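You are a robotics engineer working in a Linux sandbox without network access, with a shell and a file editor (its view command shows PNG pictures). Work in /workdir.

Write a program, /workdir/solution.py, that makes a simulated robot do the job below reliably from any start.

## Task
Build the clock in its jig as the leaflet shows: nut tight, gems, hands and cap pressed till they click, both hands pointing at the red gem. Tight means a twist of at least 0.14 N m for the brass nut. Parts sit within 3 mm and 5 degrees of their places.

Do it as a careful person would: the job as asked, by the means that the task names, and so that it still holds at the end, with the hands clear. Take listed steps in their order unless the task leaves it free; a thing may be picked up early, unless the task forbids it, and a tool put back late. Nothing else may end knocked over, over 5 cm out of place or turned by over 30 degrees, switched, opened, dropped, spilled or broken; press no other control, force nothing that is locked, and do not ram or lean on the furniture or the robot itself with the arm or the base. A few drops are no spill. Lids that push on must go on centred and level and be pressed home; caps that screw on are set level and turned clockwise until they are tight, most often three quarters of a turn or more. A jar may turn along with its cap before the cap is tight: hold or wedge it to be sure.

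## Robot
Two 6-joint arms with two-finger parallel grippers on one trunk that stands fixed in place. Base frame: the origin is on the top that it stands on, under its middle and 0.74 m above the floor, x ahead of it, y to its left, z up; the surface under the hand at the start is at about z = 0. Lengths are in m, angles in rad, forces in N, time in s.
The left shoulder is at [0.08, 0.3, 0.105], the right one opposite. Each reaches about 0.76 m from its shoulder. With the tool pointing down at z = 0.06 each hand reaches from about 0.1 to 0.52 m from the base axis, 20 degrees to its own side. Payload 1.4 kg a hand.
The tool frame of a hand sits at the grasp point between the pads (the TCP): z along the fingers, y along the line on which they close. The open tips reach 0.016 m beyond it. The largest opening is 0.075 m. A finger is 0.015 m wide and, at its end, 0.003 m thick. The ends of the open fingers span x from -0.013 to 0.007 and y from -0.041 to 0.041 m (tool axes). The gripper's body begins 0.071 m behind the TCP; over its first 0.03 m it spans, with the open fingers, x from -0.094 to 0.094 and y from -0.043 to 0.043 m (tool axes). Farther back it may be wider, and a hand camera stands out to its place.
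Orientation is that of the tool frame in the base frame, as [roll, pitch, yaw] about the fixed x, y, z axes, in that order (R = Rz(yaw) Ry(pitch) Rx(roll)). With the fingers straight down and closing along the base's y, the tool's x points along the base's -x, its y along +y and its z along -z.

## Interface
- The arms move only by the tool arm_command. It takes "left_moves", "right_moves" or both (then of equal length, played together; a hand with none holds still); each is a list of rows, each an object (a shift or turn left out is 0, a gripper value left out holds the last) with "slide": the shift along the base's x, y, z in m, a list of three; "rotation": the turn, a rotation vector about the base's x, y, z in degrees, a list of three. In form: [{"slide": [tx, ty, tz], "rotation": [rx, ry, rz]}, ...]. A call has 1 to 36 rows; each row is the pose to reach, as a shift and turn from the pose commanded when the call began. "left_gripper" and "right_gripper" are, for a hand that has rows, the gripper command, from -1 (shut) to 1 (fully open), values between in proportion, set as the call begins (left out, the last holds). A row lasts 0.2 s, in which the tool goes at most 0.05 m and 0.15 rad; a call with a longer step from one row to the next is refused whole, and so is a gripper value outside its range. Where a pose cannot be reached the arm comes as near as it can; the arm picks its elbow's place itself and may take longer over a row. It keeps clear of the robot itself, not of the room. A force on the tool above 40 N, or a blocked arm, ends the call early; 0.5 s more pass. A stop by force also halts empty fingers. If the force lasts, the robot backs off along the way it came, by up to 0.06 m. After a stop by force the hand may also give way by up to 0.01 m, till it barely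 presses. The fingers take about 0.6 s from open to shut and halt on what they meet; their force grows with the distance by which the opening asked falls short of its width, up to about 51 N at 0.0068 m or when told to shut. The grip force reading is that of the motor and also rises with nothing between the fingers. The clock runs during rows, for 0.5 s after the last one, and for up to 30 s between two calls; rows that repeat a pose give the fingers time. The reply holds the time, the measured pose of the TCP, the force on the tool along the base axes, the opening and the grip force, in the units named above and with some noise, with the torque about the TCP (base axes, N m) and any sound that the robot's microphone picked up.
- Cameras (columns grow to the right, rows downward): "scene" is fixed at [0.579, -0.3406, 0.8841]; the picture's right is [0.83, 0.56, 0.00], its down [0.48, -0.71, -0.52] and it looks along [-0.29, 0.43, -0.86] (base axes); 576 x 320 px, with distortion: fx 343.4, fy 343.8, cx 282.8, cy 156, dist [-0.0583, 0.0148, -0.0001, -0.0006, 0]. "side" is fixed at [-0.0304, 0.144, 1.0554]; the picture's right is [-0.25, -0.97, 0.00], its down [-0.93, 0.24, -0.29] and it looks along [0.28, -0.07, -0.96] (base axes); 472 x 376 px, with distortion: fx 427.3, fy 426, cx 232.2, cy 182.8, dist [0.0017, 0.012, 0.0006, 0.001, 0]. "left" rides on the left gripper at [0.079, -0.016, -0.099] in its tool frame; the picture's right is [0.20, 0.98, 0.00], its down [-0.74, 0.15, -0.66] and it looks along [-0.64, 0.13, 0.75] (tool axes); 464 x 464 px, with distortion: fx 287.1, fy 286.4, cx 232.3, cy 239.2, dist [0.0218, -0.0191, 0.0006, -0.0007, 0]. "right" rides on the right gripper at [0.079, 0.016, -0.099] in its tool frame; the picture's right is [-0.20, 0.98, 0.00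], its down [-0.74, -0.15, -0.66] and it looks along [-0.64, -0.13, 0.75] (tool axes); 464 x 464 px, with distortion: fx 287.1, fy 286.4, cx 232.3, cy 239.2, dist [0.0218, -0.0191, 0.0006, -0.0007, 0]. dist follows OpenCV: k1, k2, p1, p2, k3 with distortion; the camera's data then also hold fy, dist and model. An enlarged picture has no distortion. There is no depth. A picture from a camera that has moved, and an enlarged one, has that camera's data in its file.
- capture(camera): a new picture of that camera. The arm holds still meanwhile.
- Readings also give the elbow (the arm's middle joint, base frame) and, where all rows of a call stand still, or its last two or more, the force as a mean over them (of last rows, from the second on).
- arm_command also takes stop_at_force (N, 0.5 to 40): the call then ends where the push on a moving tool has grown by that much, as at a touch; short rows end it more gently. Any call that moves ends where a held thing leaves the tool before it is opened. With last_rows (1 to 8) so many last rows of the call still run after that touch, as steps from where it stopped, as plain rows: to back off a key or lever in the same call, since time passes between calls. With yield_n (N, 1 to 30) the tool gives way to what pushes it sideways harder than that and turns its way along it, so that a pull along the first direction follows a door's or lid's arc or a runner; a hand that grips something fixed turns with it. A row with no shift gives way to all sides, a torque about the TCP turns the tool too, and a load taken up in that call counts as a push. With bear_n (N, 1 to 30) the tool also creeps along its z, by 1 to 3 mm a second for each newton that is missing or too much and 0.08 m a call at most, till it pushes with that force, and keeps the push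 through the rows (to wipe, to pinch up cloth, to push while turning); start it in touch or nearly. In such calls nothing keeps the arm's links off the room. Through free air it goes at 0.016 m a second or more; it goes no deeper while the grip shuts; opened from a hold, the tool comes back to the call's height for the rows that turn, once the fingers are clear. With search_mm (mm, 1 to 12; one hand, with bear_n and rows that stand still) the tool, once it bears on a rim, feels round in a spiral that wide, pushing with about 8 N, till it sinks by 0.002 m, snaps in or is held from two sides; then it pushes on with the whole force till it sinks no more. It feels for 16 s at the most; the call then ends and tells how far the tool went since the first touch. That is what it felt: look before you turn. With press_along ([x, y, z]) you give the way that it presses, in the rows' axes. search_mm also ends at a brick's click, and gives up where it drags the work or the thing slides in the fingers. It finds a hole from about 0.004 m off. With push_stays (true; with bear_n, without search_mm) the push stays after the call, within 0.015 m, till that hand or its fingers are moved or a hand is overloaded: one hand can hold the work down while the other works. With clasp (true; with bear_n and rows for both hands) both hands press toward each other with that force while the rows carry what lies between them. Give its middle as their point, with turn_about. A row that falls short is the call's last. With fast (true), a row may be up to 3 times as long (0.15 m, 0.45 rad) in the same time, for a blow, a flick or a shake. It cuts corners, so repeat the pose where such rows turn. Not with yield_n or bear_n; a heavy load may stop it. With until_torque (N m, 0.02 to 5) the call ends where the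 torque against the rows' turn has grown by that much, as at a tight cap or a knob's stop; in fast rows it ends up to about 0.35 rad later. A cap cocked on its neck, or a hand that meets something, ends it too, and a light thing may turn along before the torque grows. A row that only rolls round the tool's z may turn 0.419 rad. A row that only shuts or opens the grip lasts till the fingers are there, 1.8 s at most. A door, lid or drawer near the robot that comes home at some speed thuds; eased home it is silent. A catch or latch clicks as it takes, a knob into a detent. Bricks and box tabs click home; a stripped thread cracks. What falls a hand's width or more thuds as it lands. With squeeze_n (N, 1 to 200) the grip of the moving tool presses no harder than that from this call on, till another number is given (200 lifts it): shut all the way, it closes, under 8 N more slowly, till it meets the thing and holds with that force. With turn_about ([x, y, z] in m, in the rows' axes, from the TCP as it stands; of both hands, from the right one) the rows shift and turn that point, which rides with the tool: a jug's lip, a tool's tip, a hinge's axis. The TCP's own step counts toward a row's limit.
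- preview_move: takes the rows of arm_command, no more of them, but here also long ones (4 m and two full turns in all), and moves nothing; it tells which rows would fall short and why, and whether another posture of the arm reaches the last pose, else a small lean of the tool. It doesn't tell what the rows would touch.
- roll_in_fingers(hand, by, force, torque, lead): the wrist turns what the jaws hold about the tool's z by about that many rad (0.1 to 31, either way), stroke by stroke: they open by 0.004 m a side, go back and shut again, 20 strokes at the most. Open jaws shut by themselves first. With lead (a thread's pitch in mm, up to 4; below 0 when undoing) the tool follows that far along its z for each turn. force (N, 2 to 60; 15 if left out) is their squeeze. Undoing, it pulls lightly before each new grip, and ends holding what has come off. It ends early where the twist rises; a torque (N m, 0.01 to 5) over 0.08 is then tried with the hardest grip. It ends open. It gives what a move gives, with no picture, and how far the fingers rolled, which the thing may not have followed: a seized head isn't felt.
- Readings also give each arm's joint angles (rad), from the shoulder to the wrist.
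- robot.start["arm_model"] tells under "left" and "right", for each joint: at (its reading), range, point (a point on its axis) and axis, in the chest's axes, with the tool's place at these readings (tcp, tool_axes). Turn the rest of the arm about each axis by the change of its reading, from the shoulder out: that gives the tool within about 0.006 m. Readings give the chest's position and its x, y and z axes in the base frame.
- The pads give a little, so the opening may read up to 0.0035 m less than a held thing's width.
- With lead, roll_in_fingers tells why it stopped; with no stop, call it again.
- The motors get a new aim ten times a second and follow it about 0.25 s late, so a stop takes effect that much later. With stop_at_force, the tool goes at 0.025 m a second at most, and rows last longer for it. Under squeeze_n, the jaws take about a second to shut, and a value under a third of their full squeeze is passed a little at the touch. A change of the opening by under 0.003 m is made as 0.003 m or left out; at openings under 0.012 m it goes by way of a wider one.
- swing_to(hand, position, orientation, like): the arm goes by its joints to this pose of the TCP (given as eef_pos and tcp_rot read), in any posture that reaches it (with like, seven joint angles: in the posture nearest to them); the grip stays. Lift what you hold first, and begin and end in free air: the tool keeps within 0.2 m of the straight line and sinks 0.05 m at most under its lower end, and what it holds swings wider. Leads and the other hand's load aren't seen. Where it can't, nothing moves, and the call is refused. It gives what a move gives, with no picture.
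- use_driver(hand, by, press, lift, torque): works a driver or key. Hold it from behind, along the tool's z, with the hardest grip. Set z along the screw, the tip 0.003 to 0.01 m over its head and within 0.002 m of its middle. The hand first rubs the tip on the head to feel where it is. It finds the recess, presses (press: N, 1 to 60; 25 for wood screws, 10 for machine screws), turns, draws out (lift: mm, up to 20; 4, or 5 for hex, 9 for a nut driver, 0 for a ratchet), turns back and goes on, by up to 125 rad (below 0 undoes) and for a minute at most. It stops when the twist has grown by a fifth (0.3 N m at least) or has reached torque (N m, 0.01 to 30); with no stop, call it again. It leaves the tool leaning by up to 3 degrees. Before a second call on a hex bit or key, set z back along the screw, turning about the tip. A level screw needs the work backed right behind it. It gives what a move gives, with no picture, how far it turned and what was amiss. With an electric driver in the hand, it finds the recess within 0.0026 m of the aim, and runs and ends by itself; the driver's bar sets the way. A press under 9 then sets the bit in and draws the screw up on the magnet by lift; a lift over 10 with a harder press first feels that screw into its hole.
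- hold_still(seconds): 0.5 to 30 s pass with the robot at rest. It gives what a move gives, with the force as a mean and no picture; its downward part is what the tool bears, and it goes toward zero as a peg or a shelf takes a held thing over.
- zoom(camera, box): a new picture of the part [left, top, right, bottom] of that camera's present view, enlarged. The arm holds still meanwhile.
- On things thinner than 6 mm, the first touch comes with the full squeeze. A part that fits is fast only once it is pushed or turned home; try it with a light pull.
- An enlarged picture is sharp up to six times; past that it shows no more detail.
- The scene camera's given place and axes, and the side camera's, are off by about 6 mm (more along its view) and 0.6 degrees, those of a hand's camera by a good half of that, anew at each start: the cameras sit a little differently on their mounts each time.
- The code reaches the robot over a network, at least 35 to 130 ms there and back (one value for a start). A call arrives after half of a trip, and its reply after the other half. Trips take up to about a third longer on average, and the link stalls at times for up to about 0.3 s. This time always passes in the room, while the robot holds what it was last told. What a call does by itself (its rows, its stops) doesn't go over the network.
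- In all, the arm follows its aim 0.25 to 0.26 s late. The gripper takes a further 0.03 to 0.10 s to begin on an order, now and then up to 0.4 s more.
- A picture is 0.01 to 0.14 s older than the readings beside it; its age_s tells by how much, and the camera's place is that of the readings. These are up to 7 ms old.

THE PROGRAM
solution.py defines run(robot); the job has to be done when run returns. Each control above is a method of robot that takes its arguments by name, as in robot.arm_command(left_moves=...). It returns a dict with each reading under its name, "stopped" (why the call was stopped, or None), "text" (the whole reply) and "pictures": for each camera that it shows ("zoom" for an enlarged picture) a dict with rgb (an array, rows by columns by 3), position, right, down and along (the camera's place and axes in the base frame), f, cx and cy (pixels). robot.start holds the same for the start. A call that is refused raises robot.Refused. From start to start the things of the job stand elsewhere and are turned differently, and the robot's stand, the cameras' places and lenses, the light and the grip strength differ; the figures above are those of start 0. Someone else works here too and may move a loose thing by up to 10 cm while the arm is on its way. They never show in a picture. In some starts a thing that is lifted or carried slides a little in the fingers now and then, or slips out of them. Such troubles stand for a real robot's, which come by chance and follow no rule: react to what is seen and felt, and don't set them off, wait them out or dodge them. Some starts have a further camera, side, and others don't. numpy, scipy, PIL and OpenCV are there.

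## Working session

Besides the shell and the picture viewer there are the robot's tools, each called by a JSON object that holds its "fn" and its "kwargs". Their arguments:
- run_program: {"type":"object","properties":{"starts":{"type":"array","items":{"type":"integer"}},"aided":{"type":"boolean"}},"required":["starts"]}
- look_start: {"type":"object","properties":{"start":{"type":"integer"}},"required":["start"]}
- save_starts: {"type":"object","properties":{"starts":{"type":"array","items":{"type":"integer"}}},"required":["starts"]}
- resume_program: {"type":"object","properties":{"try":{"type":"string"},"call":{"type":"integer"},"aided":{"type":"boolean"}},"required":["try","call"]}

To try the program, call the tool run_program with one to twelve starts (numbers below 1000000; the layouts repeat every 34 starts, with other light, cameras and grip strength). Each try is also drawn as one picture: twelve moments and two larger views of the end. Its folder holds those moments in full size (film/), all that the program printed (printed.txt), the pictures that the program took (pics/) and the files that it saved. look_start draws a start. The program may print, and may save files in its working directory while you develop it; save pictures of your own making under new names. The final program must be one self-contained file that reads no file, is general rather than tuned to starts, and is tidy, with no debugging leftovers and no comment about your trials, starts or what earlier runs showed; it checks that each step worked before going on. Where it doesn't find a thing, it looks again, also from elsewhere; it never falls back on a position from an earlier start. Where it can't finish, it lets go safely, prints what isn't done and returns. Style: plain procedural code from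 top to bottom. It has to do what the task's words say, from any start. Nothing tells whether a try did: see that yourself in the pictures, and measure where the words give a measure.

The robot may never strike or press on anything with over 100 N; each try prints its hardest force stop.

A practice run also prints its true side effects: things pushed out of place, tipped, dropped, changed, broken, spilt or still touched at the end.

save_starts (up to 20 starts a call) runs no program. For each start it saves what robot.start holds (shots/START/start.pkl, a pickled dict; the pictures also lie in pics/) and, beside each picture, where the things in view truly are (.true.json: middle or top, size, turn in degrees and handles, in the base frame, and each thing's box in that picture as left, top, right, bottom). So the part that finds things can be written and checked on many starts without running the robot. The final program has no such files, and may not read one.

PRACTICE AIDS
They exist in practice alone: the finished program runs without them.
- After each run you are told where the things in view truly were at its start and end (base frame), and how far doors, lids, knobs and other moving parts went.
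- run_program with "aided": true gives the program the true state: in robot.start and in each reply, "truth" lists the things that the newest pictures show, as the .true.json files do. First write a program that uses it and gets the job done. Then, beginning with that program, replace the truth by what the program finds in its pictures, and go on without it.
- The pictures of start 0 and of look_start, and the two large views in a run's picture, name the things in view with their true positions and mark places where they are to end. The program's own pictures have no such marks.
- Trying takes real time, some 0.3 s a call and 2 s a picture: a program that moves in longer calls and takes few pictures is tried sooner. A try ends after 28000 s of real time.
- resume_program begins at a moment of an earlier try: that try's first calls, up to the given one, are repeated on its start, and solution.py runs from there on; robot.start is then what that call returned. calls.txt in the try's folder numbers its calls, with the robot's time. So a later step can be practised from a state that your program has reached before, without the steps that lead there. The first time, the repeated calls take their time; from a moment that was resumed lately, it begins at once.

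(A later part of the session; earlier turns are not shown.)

```bash
cd /workdir && ls && wc -l src/*.py dev.py exp.py
```

```text
__pycache__
a1.py
a2.py
a3.py
a4.py
a5.py
a6.py
a7.py
a8.py
cam0.py
dev.py
exp.py
f1.py
f2.py
f3.py
f4.py
f5.py
f6.py
f7.py
lib0.py
log.txt
mk.sh
mont.py
pics
replay.py
runs
s1.py
s2.py
shapefit.py
shots
solution.py
src
start0
t1.py
t2.py
t3.py
t4.py
t5.py
t6.py
t7.py
tab.py
tab2.py
v
vis.py
   90 src/10_geometry.py
   40 src/15_shapes.py
   45 src/16_parts.py
  120 src/20_arm.py
  289 src/30_vision.py
   58 src/35_table.py
  117 src/37_moving.py
  110 src/40_survey.py
  153 src/45_small.py
   70 src/50_search.py
  130 src/60_plan.py
  174 src/70_handle.py
   25 dev.py
   21 exp.py
 1442 total
```

```bash
cd /workdir && cat src/10_geometry.py src/15_shapes.py src/16_parts.py
```

```text
"""Builds the sunflower clock of the leaflet with two arms and the cameras on their hands."""
from types import SimpleNamespace as Record

import cv2
import numpy as np
from scipy.optimize import least_squares
from scipy.spatial import ConvexHull
from scipy.spatial.transform import Rotation

MM = 0.001
DEG = np.pi / 180
UP = np.array([0.0, 0.0, 1.0])
HANDS = ("left", "right")


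class Trouble(Exception):
    """A step did not work."""


# ---------------------------------------------------------------- poses (4 x 4 matrices)

def unit(v):
    return v / np.maximum(np.linalg.norm(v, axis=-1, keepdims=True), 1e-12)


def wrap(angle):
    return (angle + np.pi) % (2 * np.pi) - np.pi


def pose(rotation=None, position=(0, 0, 0)):
    T = np.eye(4)
    if rotation is not None:
        T[:3, :3] = rotation
    T[:3, 3] = position
    return T


def turn(vector):
    return cv2.Rodrigues(np.asarray(vector, float))[0]


def turn_of(rotation):
    return Rotation.from_matrix(rotation).as_rotvec()


def turn_onto(a, b):
    """The smallest rotation that takes direction a to direction b."""
    axis = np.cross(a, b)
    return turn(unit(axis) * np.arctan2(np.linalg.norm(axis), np.dot(a, b)))


def level(position, yaw=0.0):
    return pose(turn(UP * yaw), position)


def yaw_of(T):
    return np.arctan2(T[1, 0], T[0, 0])


def tilt_of(T):
    return np.arccos(np.clip(T[2, 2], -1, 1))


def inverse(T):
    return pose(T[:3, :3].T, -T[:3, :3].T @ T[:3, 3])


def placed(T, points):
    return np.asarray(points, float) @ T[:3, :3].T + T[:3, 3]


def shifted(T, shift):
    return pose(T[:3, :3], T[:3, 3] + shift)


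def nudged(T, x):
    """T turned about its own origin by x[:3] and shifted by x[3:], in the outer axes."""
    return pose(turn(x[:3]) @ T[:3, :3], T[:3, 3] + x[3:6])


def difference(A, B):
    """The turn and shift that take B to A."""
    return np.r_[turn_of(A[:3, :3] @ B[:3, :3].T), A[:3, 3] - B[:3, 3]]


def circle(radius, z=0.0, count=24):
    a = np.arange(count) * 2 * np.pi / count
    return np.c_[radius * np.cos(a), radius * np.sin(a), np.full(count, z)]




# ---------------------------------------------------------------- shapes: lists of convex solids and flat marks, in mm

def solid(colour, points):
    points = np.asarray(points, float) * MM
    planes = ConvexHull(points).equations
    return Record(colour=colour, points=points, planes=planes[np.unique(planes.round(5), axis=0, return_index=True)[1]])


def mark(colour, outline, z):
    """A flat patch that faces up. Its outline runs anticlockwise."""
    return Record(colour=colour, points=np.c_[np.asarray(outline)[:, :2], np.full(len(outline), z)] * MM, planes=None)


def lathe(colour, *rings, at=(0, 0)):
    return solid(colour, np.concatenate([circle(radius, z, 32) + [*at, 0] for radius, z in rings]))


def spot(colour, radius, z, at=(0, 0)):
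    return mark(colour, circle(radius) + [*at, 0], z)


def oblong(x0, x1, y0, y1, corner=0.0):
    middles = ((x1 - corner, y1 - corner), (x0 + corner, y1 - corner), (x0 + corner, y0 + corner), (x1 - corner, y0 + corner))
    return np.array([(x + corner * np.cos(a), y + corner * np.sin(a)) for i, (x, y) in enumerate(middles)
                     for a in (i + np.linspace(0, 1, 5 if corner else 1)) * np.pi / 2])


def prism(colour, outline, bottom, top):
    return solid(colour, [(x, y, z) for z in (bottom, top) for x, y in outline])


def mosaic(colour, inside, z, cell=2.8):
    """The patch of the dial's tiles whose middles pass the test inside(radius, angle)."""
    x, y = np.meshgrid(*2 * [(np.arange(68) - 33.5) * cell])
    tiles = np.kron(inside(np.hypot(x, y), np.arctan2(y, x)), np.ones((6, 6))).astype(np.uint8)
    outline = max(cv2.findContours(tiles, cv2.RETR_EXTERNAL, cv2.CHAIN_APPROX_SIMPLE)[0], key=len)[::-1, 0]
    return mark(colour, (np.round((outline + 0.5) / 6) - 34) * cell, z)


def gripper_shape(gap):
    """The two finger tips, the two finger roots and the body, in the tool frame."""
    def section(z, x0, x1, y0, y1):
        return [(x, gap / 2 / MM + y, z) for x in (x0, x1) for y in (y0, y1)]
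    knee = section(-11.3, -28, 7, 0.65, 7.7)
    parts = (section(16, -6, 6.5, 0, 3) + knee, knee + section(-58, 7.5, 7.6, 3.9, 27) + section(-35, -53.6, -53, 3.4, 13) + section(-58, -53.6, -53, 3.4, 13))
    return [solid("black", np.array(part) * [1, side, 1]) for part in parts for side in (1, -1)] + [prism(None, oblong(-94, 8, -72, 72), -100, -56)]


def gem_shape(colour):
    return [lathe("brass", (1.3, -4), (2.5, -2), (2.4, 0)), lathe("brass", (7.4, 0), (8, 0.6), (8, 8)),
            lathe(colour, (7.5, 8), (6.5, 10.7), (4, 13.2))]


def hand_shape(colour, bore, *half_blade):
    return [lathe(colour, (7, 0), (7, 8)), prism(colour, [*half_blade, *[(x, -y) for x, y in half_blade]], 1.5, 3.2), spot(None, bore, 8)]


BASE_TOP, POCKET_FLOOR, PLATE_TOP, TRAY_TOP, BOARD_TOP, POST_TOP, PEDESTAL_TOP = np.array([40, 20, 14, 12, 8, 18, 30]) * MM
GEM_RING, PEG_RADIUS, DIAL_RADIUS = np.array([76, 50, 95]) * MM
HALF_POCKET = [(24.5, 27.5), (8, 27.5), (8, 47.7), (-20, 47.7), (-20, 27.5), (-36.6, 27.5)]

SHAPES = {
    "base": [prism("pine", oblong(-94, 94, -94, 94), 4, 14), prism("oak", oblong(-75, 75, -75, 75, 12), 14, 39.3),
             mark(None, oblong(-75, 75, -75, 75, 12), 40), mark(None, HALF_POCKET + [(x, -y) for x, y in HALF_POCKET[::-1]], 39.5),
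             lathe("brass", (2.2, 40), (2.2, 43), (1.2, 44.5), at=(50, 0)),
             *[prism(None, oblong(76, 91.6, -38, 38) @ turn(UP * k * np.pi / 2)[:2, :2], 14, 25) for k in range(4)]],
    "tray": [prism("pine", oblong(-60, 60, -80, 80, 4), 0, 12), *[spot(None, 2.8, 12, (x, y)) for x in (-40, 0, 40) for y in (-60, -20, 20, 60)]],
    "board": [prism("pine", oblong(-56, 56, -111, 111), 0, 8)],
    "movement": [prism("black", oblong(-36, 24, -27, 27, 2.6), 0, 16), mark("label", oblong(-32.2, -20, -23.1, 23.1), 16.1),
                 lathe("brass", (4, 16), (4, 33), (3, 34)), lathe("steel", (2.5, 34), (2.5, 41.3), (1.8, 42)), lathe("steel", (1.25, 42), (1.25, 54.5))],
    "dial": [lathe(None, (95, 0), (95, 3.8)), mosaic("white", lambda r, a: r < 87.3, 4), mosaic("navy", lambda r, a: r < 64.4, 4),
             mosaic("yellow", lambda r, a: r < 47 + 10.5 * np.abs(np.sin(6 * a)) ** 1.5, 4),
             mosaic("orange", lambda r, a: r < 29.75 + 11.25 * np.abs(np.cos(6 * a)) ** 0.7, 4), mosaic("brown", lambda r, a: r < 19.4, 4)],
    "rubber washer": [lathe("rubber", (12, 0), (12, 4)), spot(None, 4.6, 4)],
    "steel washer": [lathe(None, (11, 0), (11, 1.8)), spot("steel", 11, 2), spot(None, 4.7, 2)],
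    "nut": [lathe("brass", (10.3, 0), (11, 0.7), (11, 7.3), (10.3, 8)), spot(None, 4.5, 8)],
    "hour hand": hand_shape("black", 3, (6, 3), (27.7, 6.2), (42, 0.8)),
    "minute hand": hand_shape("white", 1.6, (6, 2.6), (40, 4), (62, 0.5)),
    "cap": [lathe("brass", (6.5, 0), (6.5, 8)), lathe("purple", (5.85, 8), (4.95, 10.2), (3.15, 12))],
    **{colour + " gem": gem_shape(colour) for colour in ("red", "blue", "green", "pink")},
    "gem": gem_shape(None),
    "pedestal": [lathe(None, (46, 0), (46, 30))],
}
```

```bash
cd /workdir && cat src/20_arm.py src/30_vision.py
```

```text
# ---------------------------------------------------------------- the arms

ARM_BASE = {"left": np.array([0.06, 0.3, 0.0]), "right": np.array([0.06, -0.3, 0.0])}
SHOULDER_OUT, SHOULDER_UP = 0.02, 0.105
LINKS, FOREARM_RISE = np.array([0.2640, 0.2522, 0.0740]), 1.8110
WRIST_IN_TOOL = np.array([-0.044, 0.0, -0.1663])
FINGERS_DOWN = np.diag([-1.0, 1.0, -1.0])
JOINT_LOW = np.array([-2.5, -1.536, 0.035, -1.536, -1.536, -2.059])
JOINT_HIGH = np.array([2.5, 2.059, 3.054, 1.536, 1.536, 2.059])
FULL_GAP = 0.075

robot = None
reading = {}
arm_error = {hand: np.zeros(12) for hand in HANDS}  # of the six joints, then the turn and shift of the arm's foot
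opening = {hand: FULL_GAP for hand in HANDS}


def forward(q):
    """The tool's pose from the arm's foot. q: bearing, shoulder, elbow, wrist pitch, swing, roll."""
    rises = np.array([np.pi / 2 - q[1], FOREARM_RISE - q[1] - q[2], np.pi / 2 - q[1] - q[2] - q[3]])
    out, up = SHOULDER_OUT + LINKS @ np.cos(rises), SHOULDER_UP + LINKS @ np.sin(rises)
    R = turn(UP * q[0]) @ turn([0, q[1] + q[2] + q[3] - np.pi, 0]) @ turn([q[4], 0, 0]) @ turn(UP * q[5]) @ FINGERS_DOWN
    return pose(R, [out * np.cos(q[0]), out * np.sin(q[0]), up] - R @ WRIST_IN_TOOL)


def backward(T):
    """The joint angles for a pose from the arm's foot, and the room left before the elbow is nearly straight."""
    upper, fore, link = LINKS
    wrist = placed(T, WRIST_IN_TOOL)
    bearing = np.arctan2(wrist[1], wrist[0])
    R = turn(-UP * bearing) @ T[:3, :3] @ FINGERS_DOWN
    pitch, swing, roll = np.arctan2(R[0, 2], R[2, 2]), -np.arcsin(np.clip(R[1, 2], -1, 1)), np.arctan2(R[1, 0], R[1, 1])
    out = np.hypot(wrist[0], wrist[1]) - SHOULDER_OUT + link * np.sin(pitch)
    up = wrist[2] - SHOULDER_UP + link * np.cos(pitch)
    span = np.hypot(out, up)
    at_shoulder = np.arccos(np.clip((upper ** 2 + span ** 2 - fore ** 2) / (2 * upper * span), -1, 1))
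    at_wrist = np.arccos(np.clip((fore ** 2 + span ** 2 - upper ** 2) / (2 * fore * span), -1, 1))
    shoulder = np.pi / 2 - np.arctan2(up, out) - at_shoulder
    elbow = FOREARM_RISE - np.pi / 2 + at_shoulder + at_wrist
    stretch = at_shoulder + at_wrist - 0.3 - 10 * max(span - upper - fore, 0)
    return np.array([bearing, shoulder, elbow, pitch + np.pi - shoulder - elbow, swing, roll]), stretch


def foot_of(hand, error):
    return nudged(pose(None, ARM_BASE[hand]), error[6:])


def pose_at(hand, q):
    """Where the tool truly is when the motors stand at q."""
    return foot_of(hand, arm_error[hand]) @ forward(q + arm_error[hand][:6])


def joints_for(hand, T):
    """The motor angles that put the tool at T, and the room left to the nearest limit (below 0: out of reach)."""
    q, stretch = backward(inverse(foot_of(hand, arm_error[hand])) @ T)
    q -= arm_error[hand][:6]
    return q, min(np.min(q - JOINT_LOW), np.min(JOINT_HIGH - q), stretch)


def motor_angles(hand, read):
    return backward(shifted(read, -ARM_BASE[hand]))[0]


def as_read(hand, T):
    return shifted(forward(joints_for(hand, T)[0]), ARM_BASE[hand])


def read_pose(hand):
    return pose(Rotation.from_euler("xyz", reading[hand + "_tcp_rot"]).as_matrix(), reading[hand + "_eef_pos"])


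def tool(hand):
    return pose_at(hand, motor_angles(hand, read_pose(hand)))


def hand_turn(heading, lean=0.0, side=0.0):
    """Fingers down with the camera looking along heading, then leaned ahead and aside."""
    return turn(UP * heading) @ turn([side, 0, 0]) @ turn([0, -lean, 0]) @ FINGERS_DOWN


def call(control, **arguments):
    try:
        reply = getattr(robot, control)(**arguments)
    except robot.Refused as refusal:
        raise Trouble(f"{control} was refused: {refusal}")
    reading.update({key: value for key, value in reply.items() if key.startswith(HANDS)})
    return reply


def command(hand, steps, gap=None, **options):
    """One arm_command. Each step is a turn and a shift from the present pose."""
    rows = [{"rotation": (np.asarray(s[:3]) / DEG).tolist(), "slide": np.asarray(s[3:], float).tolist()} for s in steps]
    if gap is not None:
        opening[hand] = gap
        options[hand + "_gripper"] = float(np.clip(2 * gap / FULL_GAP - 1, -1, 1))
    return call("arm_command", **{hand + "_moves": rows}, **options)


def between(A, B, stride, twist=0.13):
    """Poses on the straight way from A to B, A left out."""
    d = difference(B, A)
    count = int(np.ceil(max(np.linalg.norm(d[3:]) / stride, np.linalg.norm(d[:3]) / twist, 1)))
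    return [nudged(A, d * (i + 1) / count) for i in range(count)]


def follow(hand, poses, stride=0.04, rest=1, **options):
    """Takes the tool through these true poses."""
    way = [read_pose(hand)]
    for T in poses:
        way += between(way[-1], as_read(hand, T), stride)
    way += way[-1:] * rest
    for first in range(0, len(way) - 1, 36):
        reply = command(hand, [difference(T, way[first]) for T in way[first + 1:first + 37]], **options)
        if reply["stopped"]:
            break
    return reply




# ---------------------------------------------------------------- pictures

# Hue and its spread in degrees; saturation where it starts, is full, and ends; brightness from and to (the table's is 1).
COLOURS = {
    "red": (358, 13, 0.40, 0.65, 2, 0.2, 9), "pink": (340, 15, 0.12, 0.32, 0.7, 0.45, 9),
    "blue": (222, 18, 0.20, 0.50, 2, 0.15, 9), "green": (135, 30, 0.15, 0.45, 2, 0.1, 9),
    "purple": (282, 26, 0.15, 0.42, 2, 0.15, 9), "label": (108, 16, 0.30, 0.55, 2, 0.35, 9),
    "rubber": (5, 11, 0.45, 0.70, 2, 0.3, 9), "brass": (40, 14, 0.22, 0.82, 2, 0.15, 9),
    "steel": (0, 999, -1, 0, 0.22, 0.3, 9), "black": (0, 999, -1, 0, 0.4, 0, 0.55), "white": (0, 999, -1, 0, 0.22, 0.85, 9),
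    "pine": (35, 10, 0.18, 0.32, 0.55, 0.4, 9), "oak": (29, 8, 0.40, 0.56, 0.78, 0.25, 9),
    "navy": (228, 25, 0.20, 0.45, 2, 0.1, 1.1), "yellow": (50, 9, 0.45, 0.70, 2, 0.5, 9),
    "orange": (29, 10, 0.60, 0.85, 2, 0.7, 9), "brown": (20, 13, 0.35, 0.60, 2, 0.1, 0.8),
}

mount_given = {}
mount_error = {hand: np.zeros(6) for hand in HANDS}
table_colour = {}


def camera_pose(picture):
    axes = np.array([picture["right"], picture["down"], picture["along"]], float).T
    return pose(Rotation.from_matrix(axes).as_matrix(), picture["position"])


def mount(hand):
    return nudged(np.eye(4), mount_error[hand]) @ mount_given[hand]


def view_of(camera, picture):
    view = Record(camera=camera, raw=picture["rgb"].astype(np.float32), given=camera_pose(picture),
                  K=np.array([[picture["f"], 0, picture["cx"]], [0, picture.get("fy", picture["f"]), picture["cy"]], [0, 0, 1]]),
                  dist=np.array(picture.get("dist", np.zeros(5)), float), gap=reading.get(camera + "_finger_gap"))
    return refreshed(view)


def refreshed(view):
    """Applies what is known by now of the arm, the camera's mount and its colour cast."""
    view.rgb = view.raw / table_colour.get(view.camera, np.float32(130))
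    view.T, view.gripper = view.given, []
    if view.camera in HANDS:
        view.q = motor_angles(view.camera, view.given @ inverse(mount_given[view.camera]))
        view.tool = pose_at(view.camera, view.q)
        view.T = view.tool @ mount(view.camera)
        view.gripper = gripper_shape(view.gap)
    view.eye = view.T[:3, 3]
    return view


def project(view, points):
    local = (np.asarray(points, float) - view.eye) @ view.T[:3, :3]
    flat = local[..., :2] / np.maximum(local[..., 2:], 1e-3)
    x, y = flat[..., 0], flat[..., 1]
    k1, k2, p1, p2 = view.dist[:4]
    r2 = np.minimum(x * x + y * y, 2.0)
    grow = 1 + k1 * r2 + k2 * r2 * r2
    bent = np.stack([x * grow + 2 * p1 * x * y + p2 * (r2 + 2 * x * x), y * grow + 2 * p2 * x * y + p1 * (r2 + 2 * y * y)], -1)
    return bent * view.K.diagonal()[:2] + view.K[:2, 2]


def on_plane(view, pixels, z):
    flat = cv2.undistortPoints(np.asarray(pixels, float).reshape(-1, 1, 2), view.K, view.dist).reshape(-1, 2)
    rays = np.c_[flat, np.ones(len(flat))] @ view.T[:3, :3].T
    return view.eye + rays * ((z - view.eye[2]) / np.minimum(rays[:, 2:], -1e-3))


def pixel_size(view, point):
    return max((point - view.eye) @ view.T[:3, 2], 0.02) / view.K[0, 0]


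def sample(view, pixels):
    pixels = pixels.astype(np.float32)
    return cv2.remap(view.rgb, pixels[..., 0], pixels[..., 1], cv2.INTER_LINEAR, borderMode=cv2.BORDER_REPLICATE)


def likeness(rgb, colour):
    """From 0 to 1: how well each pixel has this colour."""
    hue, spread, faint, full, vivid, dark, bright = COLOURS[colour]
    h, s, v = np.moveaxis(cv2.cvtColor(np.ascontiguousarray(rgb, np.float32), cv2.COLOR_RGB2HSV), -1, 0)
    v = np.log(np.maximum(v, 0.01))
    margins = [(spread - np.abs((h - hue + 180) % 360 - 180)) / 6, (s - faint) / (full - faint) - 0.5, (vivid - s) / 0.12,
               (v - float(np.log(dark + 0.002))) / 0.5, (float(np.log(bright)) - v) / 0.5]
    return np.clip(np.min(margins, axis=0) + 0.5, 0, 1)


def blocked(eye, points, solids, margin=0.0, reach=1.0):
    """Which of the lines of sight from the eye to the points meet one of the solids."""
    hit = np.zeros(len(points), bool)
    for piece in solids:
        if piece.planes is not None:
            rate = (points - eye) @ piece.planes[:, :3].T + 1e-15
            crossing = (margin - piece.planes[:, 3] - piece.planes[:, :3] @ eye) / rate
            hit |= np.where(rate < 0, crossing, 0).max(1) < np.minimum(np.where(rate > 0, crossing, 9).min(1), reach)
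    return hit


def in_sight(view, points, margin=0.7 * MM):
    pixels = project(view, points)
    seen = np.all((pixels > 2) & (pixels < np.array(view.rgb.shape[1::-1]) - 3), axis=1)
    if view.gripper:
        back = inverse(view.tool)
        seen[seen] = ~blocked(placed(back, view.eye), placed(back, points[seen]), view.gripper, margin)
    return seen


# ---------------------------------------------------------------- fitting a shape to a picture

def outline_of(view, shape, T, count=300):
    """Points on the edges of the shape that face the camera, with their outward normals in the picture and colours."""
    eye = placed(inverse(T), view.eye)
    loops = []
    for piece in shape:
        corners = piece.points
        if piece.planes is not None:
            corners = corners[cv2.convexHull(project(view, placed(T, corners)).astype(np.float32), clockwise=True, returnPoints=False)[:, 0]]
        elif eye[2] < corners[0, 2]:
            continue
        corners = np.r_[corners, corners[:1]]
        loops.append((piece, corners, np.r_[0, np.cumsum(np.linalg.norm(np.diff(corners, axis=0), axis=1))]))
    spacing = max(sum(way[-1] for _, _, way in loops) / count, 1.5 * pixel_size(view, T[:3, 3]))
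    points, normals, colours = [], [], []
    for piece, corners, way in loops:
        at = np.arange(min(spacing, way[-1]) / 2, way[-1], spacing)
        here, ahead = (np.stack([np.interp(s, way, c) for c in corners.T], 1) for s in (at, at + 0.01 * MM))
        others = [other for other in shape if other is not piece]
        free = ~blocked(eye, here, others, -0.1 * MM)
        if piece.colour:
            free &= ~blocked(eye, here, [other for other in others if other.colour == piece.colour and piece.planes is not None], 0.1 * MM, 9)
        along = unit(project(view, placed(T, ahead[free])) - project(view, placed(T, here[free])))
        points.append(placed(T, here[free]))
        normals.append(along[:, ::-1] * [-1, 1])
        colours += [piece.colour or ""] * free.sum()
    return np.concatenate(points), np.concatenate(normals), np.array(colours)


def grid(reach, step):
    """Shifts within reach along each axis."""
    axes = [np.arange(-np.floor(r / step + 0.01), np.floor(r / step + 0.01) + 1) * step for r in reach]
    return np.stack(np.meshgrid(*axes), -1).reshape(-1, 3)


def open_pixels(view):
    """1 where the picture shows something other than the gripper."""
    mask = np.ones(view.rgb.shape[:2], np.uint8)
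    for piece in view.gripper:
        cv2.fillConvexPoly(mask, cv2.convexHull(project(view, placed(view.tool, piece.points)).round().astype(np.int32)), 0)
    return cv2.erode(mask, np.ones((5, 5), np.uint8))


def match(view, shape, starts, shifts, step, count=120):
    """Tries each start with each shift. For each start: how well the colours fill the outline, and the best pose."""
    width = max(0.7 * step / pixel_size(view, starts[0][:3, 3]), 1.0)
    visible = open_pixels(view).astype(np.float32)
    maps = {colour: cv2.GaussianBlur(likeness(view.rgb, colour), (0, 0), 0.5 * width) for colour in {piece.colour for piece in shape} - {None}}
    found = []
    for T in starts:
        points, normals, colours = outline_of(view, shape, T, count)
        total, seen = 0.0, 0.0
        for colour in set(colours) - {""}:
            pixels = project(view, points[colours == colour] + shifts[:, None]).astype(np.float32)
            across = (normals[colours == colour] * width).astype(np.float32)
            inner, outer, shown = (cv2.remap(image, at, None, cv2.INTER_LINEAR) for image, at in
                                   ((maps[colour], pixels - across), (maps[colour], pixels + across), (visible, pixels)))
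            total, seen = total + np.sum((inner - outer) * shown, axis=1), seen + shown.sum(1)
        score = total / np.maximum(seen, 0.6 * np.sum(colours != ""))
        found.append((score.max(), shifted(T, shifts[score.argmax()])))
    return sorted(found, key=lambda entry: -entry[0])


def seek_edges(view, pixels, normals, colours, reach):
    """How far along each normal the picture's edge lies, within reach, and from 0 to 1 how clear it is."""
    step = max(reach / 8, 0.5)
    half, side = max(int(round(0.9 / step)), 1), 6
    offsets = np.arange(-int(reach / step) - 1 - side, int(reach / step) + 2 + side) * step
    lines = pixels[:, None] + normals[:, None] * offsets[:, None]
    rgb = np.mean([sample(view, lines + k * step * normals[:, None, ::-1] * [-1, 1]) for k in (-1, 0, 1)], axis=0)
    tone = np.log(rgb + 0.12)
    tone -= 0.6 * tone.mean(-1, keepdims=True)
    score = np.linalg.norm(np.roll(tone, half, 1) - np.roll(tone, -half, 1), axis=-1)[:, side:-side]
    weight = np.full(score.shape, 0.7)
    for colour in set(colours) - {""}:
        like = likeness(rgb[colours == colour], colour)
        fall = np.mean([np.roll(like, k, 1) - np.roll(like, -k, 1) for k in range(half, side + 1)], axis=0)[:, side:-side]
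        weight[colours == colour] = np.clip(0.15 + 1.7 * fall, 0.02, 1)
    offsets, rows = offsets[side:-side], np.arange(len(score))
    peaks = (score[:, 1:-1] >= score[:, :-2]) & (score[:, 1:-1] >= score[:, 2:])
    strength = (score / (score + 0.08) * weight)[:, 1:-1] * peaks
    best = np.argmax(strength * np.exp(-0.7 * (offsets[1:-1] / reach) ** 2), axis=1)
    before, peak, after = (score[rows, best + i] for i in range(3))
    fraction = np.clip(0.5 * (after - before) / (2 * peak - before - after + 1e-9), -0.5, 0.5)
    return offsets[best + 1] + fraction * step, np.clip(1.6 * strength[rows, best], 0, 1)


def fit(views, shape, start, slack, reach, axes=np.eye(3), count=300, expected=None):
    """Moves the shape from start till its edges lie on those in the views.

    slack: how far (rad and m, about and along the axes) it may lie from the expected pose, or else from start.
    reach: how far edges are sought at first. The result's quality runs from 0 to 1.
    """
    prior = np.eye(7)  # the seventh unknown is how much blur swells all outlines
    prior[:6, :6] = np.kron(np.eye(2), axes.T) / np.asarray(slack)[:, None]
    T = start
    for scale in (1, 1, 0.6, 0.4, 0.25, 0.15, 0.1, 0.1):
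        rows, misses, weights, spans = [], [], [], []
        for view in views:
            points, normals, colours = outline_of(view, shape, T, count)
            seen = in_sight(view, points)
            if seen.sum() < 8:
                continue
            points, normals, colours = points[seen], normals[seen], colours[seen]
            pixels = project(view, points)
            size = pixel_size(view, T[:3, 3])
            span = max(scale * reach / size, 1.5, 0.6 * MM / size)
            miss, clear = seek_edges(view, pixels, normals, colours, span)
            slope = np.stack([np.sum((project(view, points + 1e-5 * e) - pixels) * normals, 1) for e in np.eye(3)], 1) / 1e-5
            noise = max(0.7, 0.12 * MM / size)
            rows.append(np.c_[np.cross(points - T[:3, 3], slope), slope, np.full(len(slope), max(0.2, 0.1 * MM / size))] / noise)
            misses.append(miss / noise)
            weights.append(clear)
            spans.append(np.full(len(miss), span / noise))
        if not rows:
            return Record(T=start, quality=0.0, knowledge=np.zeros((6, 6)))
        rows, misses, weights, spans = (np.concatenate(part) for part in (rows, misses, weights, spans))
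        move, pull = np.zeros(7), prior.T @ prior @ np.r_[difference(start if expected is None else expected, T), 0]
        for _ in range(4):
            trust = weights / (1 + ((misses - rows @ move) / (0.35 * spans)) ** 2)
            knowledge = rows.T @ (rows * trust[:, None])
            move = np.linalg.solve(knowledge + prior.T @ prior, rows.T @ (trust * misses) + pull)
        T = nudged(T, move)
    return Record(T=T, quality=float(np.mean(trust)), knowledge=knowledge[:6, :6])


# ---------------------------------------------------------------- calibration

fixes = []


def find_fingers(views):
    """Sets the camera's place on its hand by where the finger tips show."""
    shifts = []
    for view in views:
        tips, T, bare = view.gripper[:2], view.tool, Record(**{**vars(view), "gripper": []})
        start = match(bare, tips, [T], grid([0.010, 0.010, 0.020], 2 * MM) @ view.T[:3, :3].T, 2 * MM)[0][1]
        found = fit([bare], tips, start, [1e-4] * 3 + [0.01] * 3, 2.5 * MM)
        if found.quality > 0.45:
            shifts.append((inverse(found.T) @ T)[:3, 3])
    if not shifts:
        raise Trouble(f"the {views[0].camera} camera does not show the fingers")
    mount_error[views[0].camera][3:] += np.median(shifts, axis=0)


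def add_fix(view, thing, found):
    """Keeps where a view showed a thing that lies level at a known height."""
    spread = [0.2 * DEG] * 3 + [1 * MM + 0.003 * np.linalg.norm(found.T[:3, 3] - view.eye)] * 3
    covariance = 6 * np.linalg.inv(found.knowledge + np.eye(6)) + np.diag(spread) ** 2
    fixes.append(Record(hand=view.camera, q=view.q, thing=thing,
                        seen=inverse(view.T) @ found.T, weight=np.linalg.inv(np.linalg.cholesky(covariance))))


def calibrate():
    """Finds the errors of the arms and the tilts of their cameras with which all fixes agree, and where the things then lie."""
    seen = list({id(fix.thing): fix.thing for fix in fixes}.values())
    index = {id(thing): 30 + 3 * i for i, thing in enumerate(seen)}
    likely = np.tile(np.r_[[2.5 * DEG] * 6, [0.8 * DEG] * 2, 0.1 * DEG, [4 * MM] * 3, [0.3 * DEG] * 3], 2)

    def place(x, thing):
        i = index[id(thing)]
        return level([x[i], x[i + 1], thing.T[2, 3]], x[i + 2])

    def misses(x):
        errors = {hand: x[15 * i:15 * i + 15] for i, hand in enumerate(HANDS)}
        feet = {hand: foot_of(hand, errors[hand][:12]) for hand in HANDS}
        mounts = {hand: pose(turn(errors[hand][12:]), mount_error[hand][3:]) @ mount_given[hand] for hand in HANDS}
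        shown = np.array([feet[fix.hand] @ forward(fix.q + errors[fix.hand][:6]) @ mounts[fix.hand] @ fix.seen for fix in fixes])
        meant = np.array([place(x, fix.thing) for fix in fixes])
        apart = np.c_[turn_of(shown[:, :3, :3] @ meant[:, :3, :3].transpose(0, 2, 1)), (shown - meant)[:, :3, 3]]
        return np.concatenate([x[:30] / likely] + [fix.weight @ d for fix, d in zip(fixes, apart)])

    if not fixes:
        return
    x = np.concatenate([np.r_[arm_error[hand], mount_error[hand][:3]] for hand in HANDS] + [[*thing.T[:2, 3], yaw_of(thing.T)] for thing in seen])
    for loss in ("soft_l1", "cauchy"):
        x = least_squares(misses, x, loss=loss, f_scale=2.0, x_scale=0.01, max_nfev=15, ftol=1e-4).x
    for i, hand in enumerate(HANDS):
        arm_error[hand], mount_error[hand][:3] = x[15 * i:15 * i + 12], x[15 * i + 12:15 * i + 15]
    for thing in seen:
        thing.T = place(x, thing)
    return misses(x)[30:].reshape(-1, 6)
```

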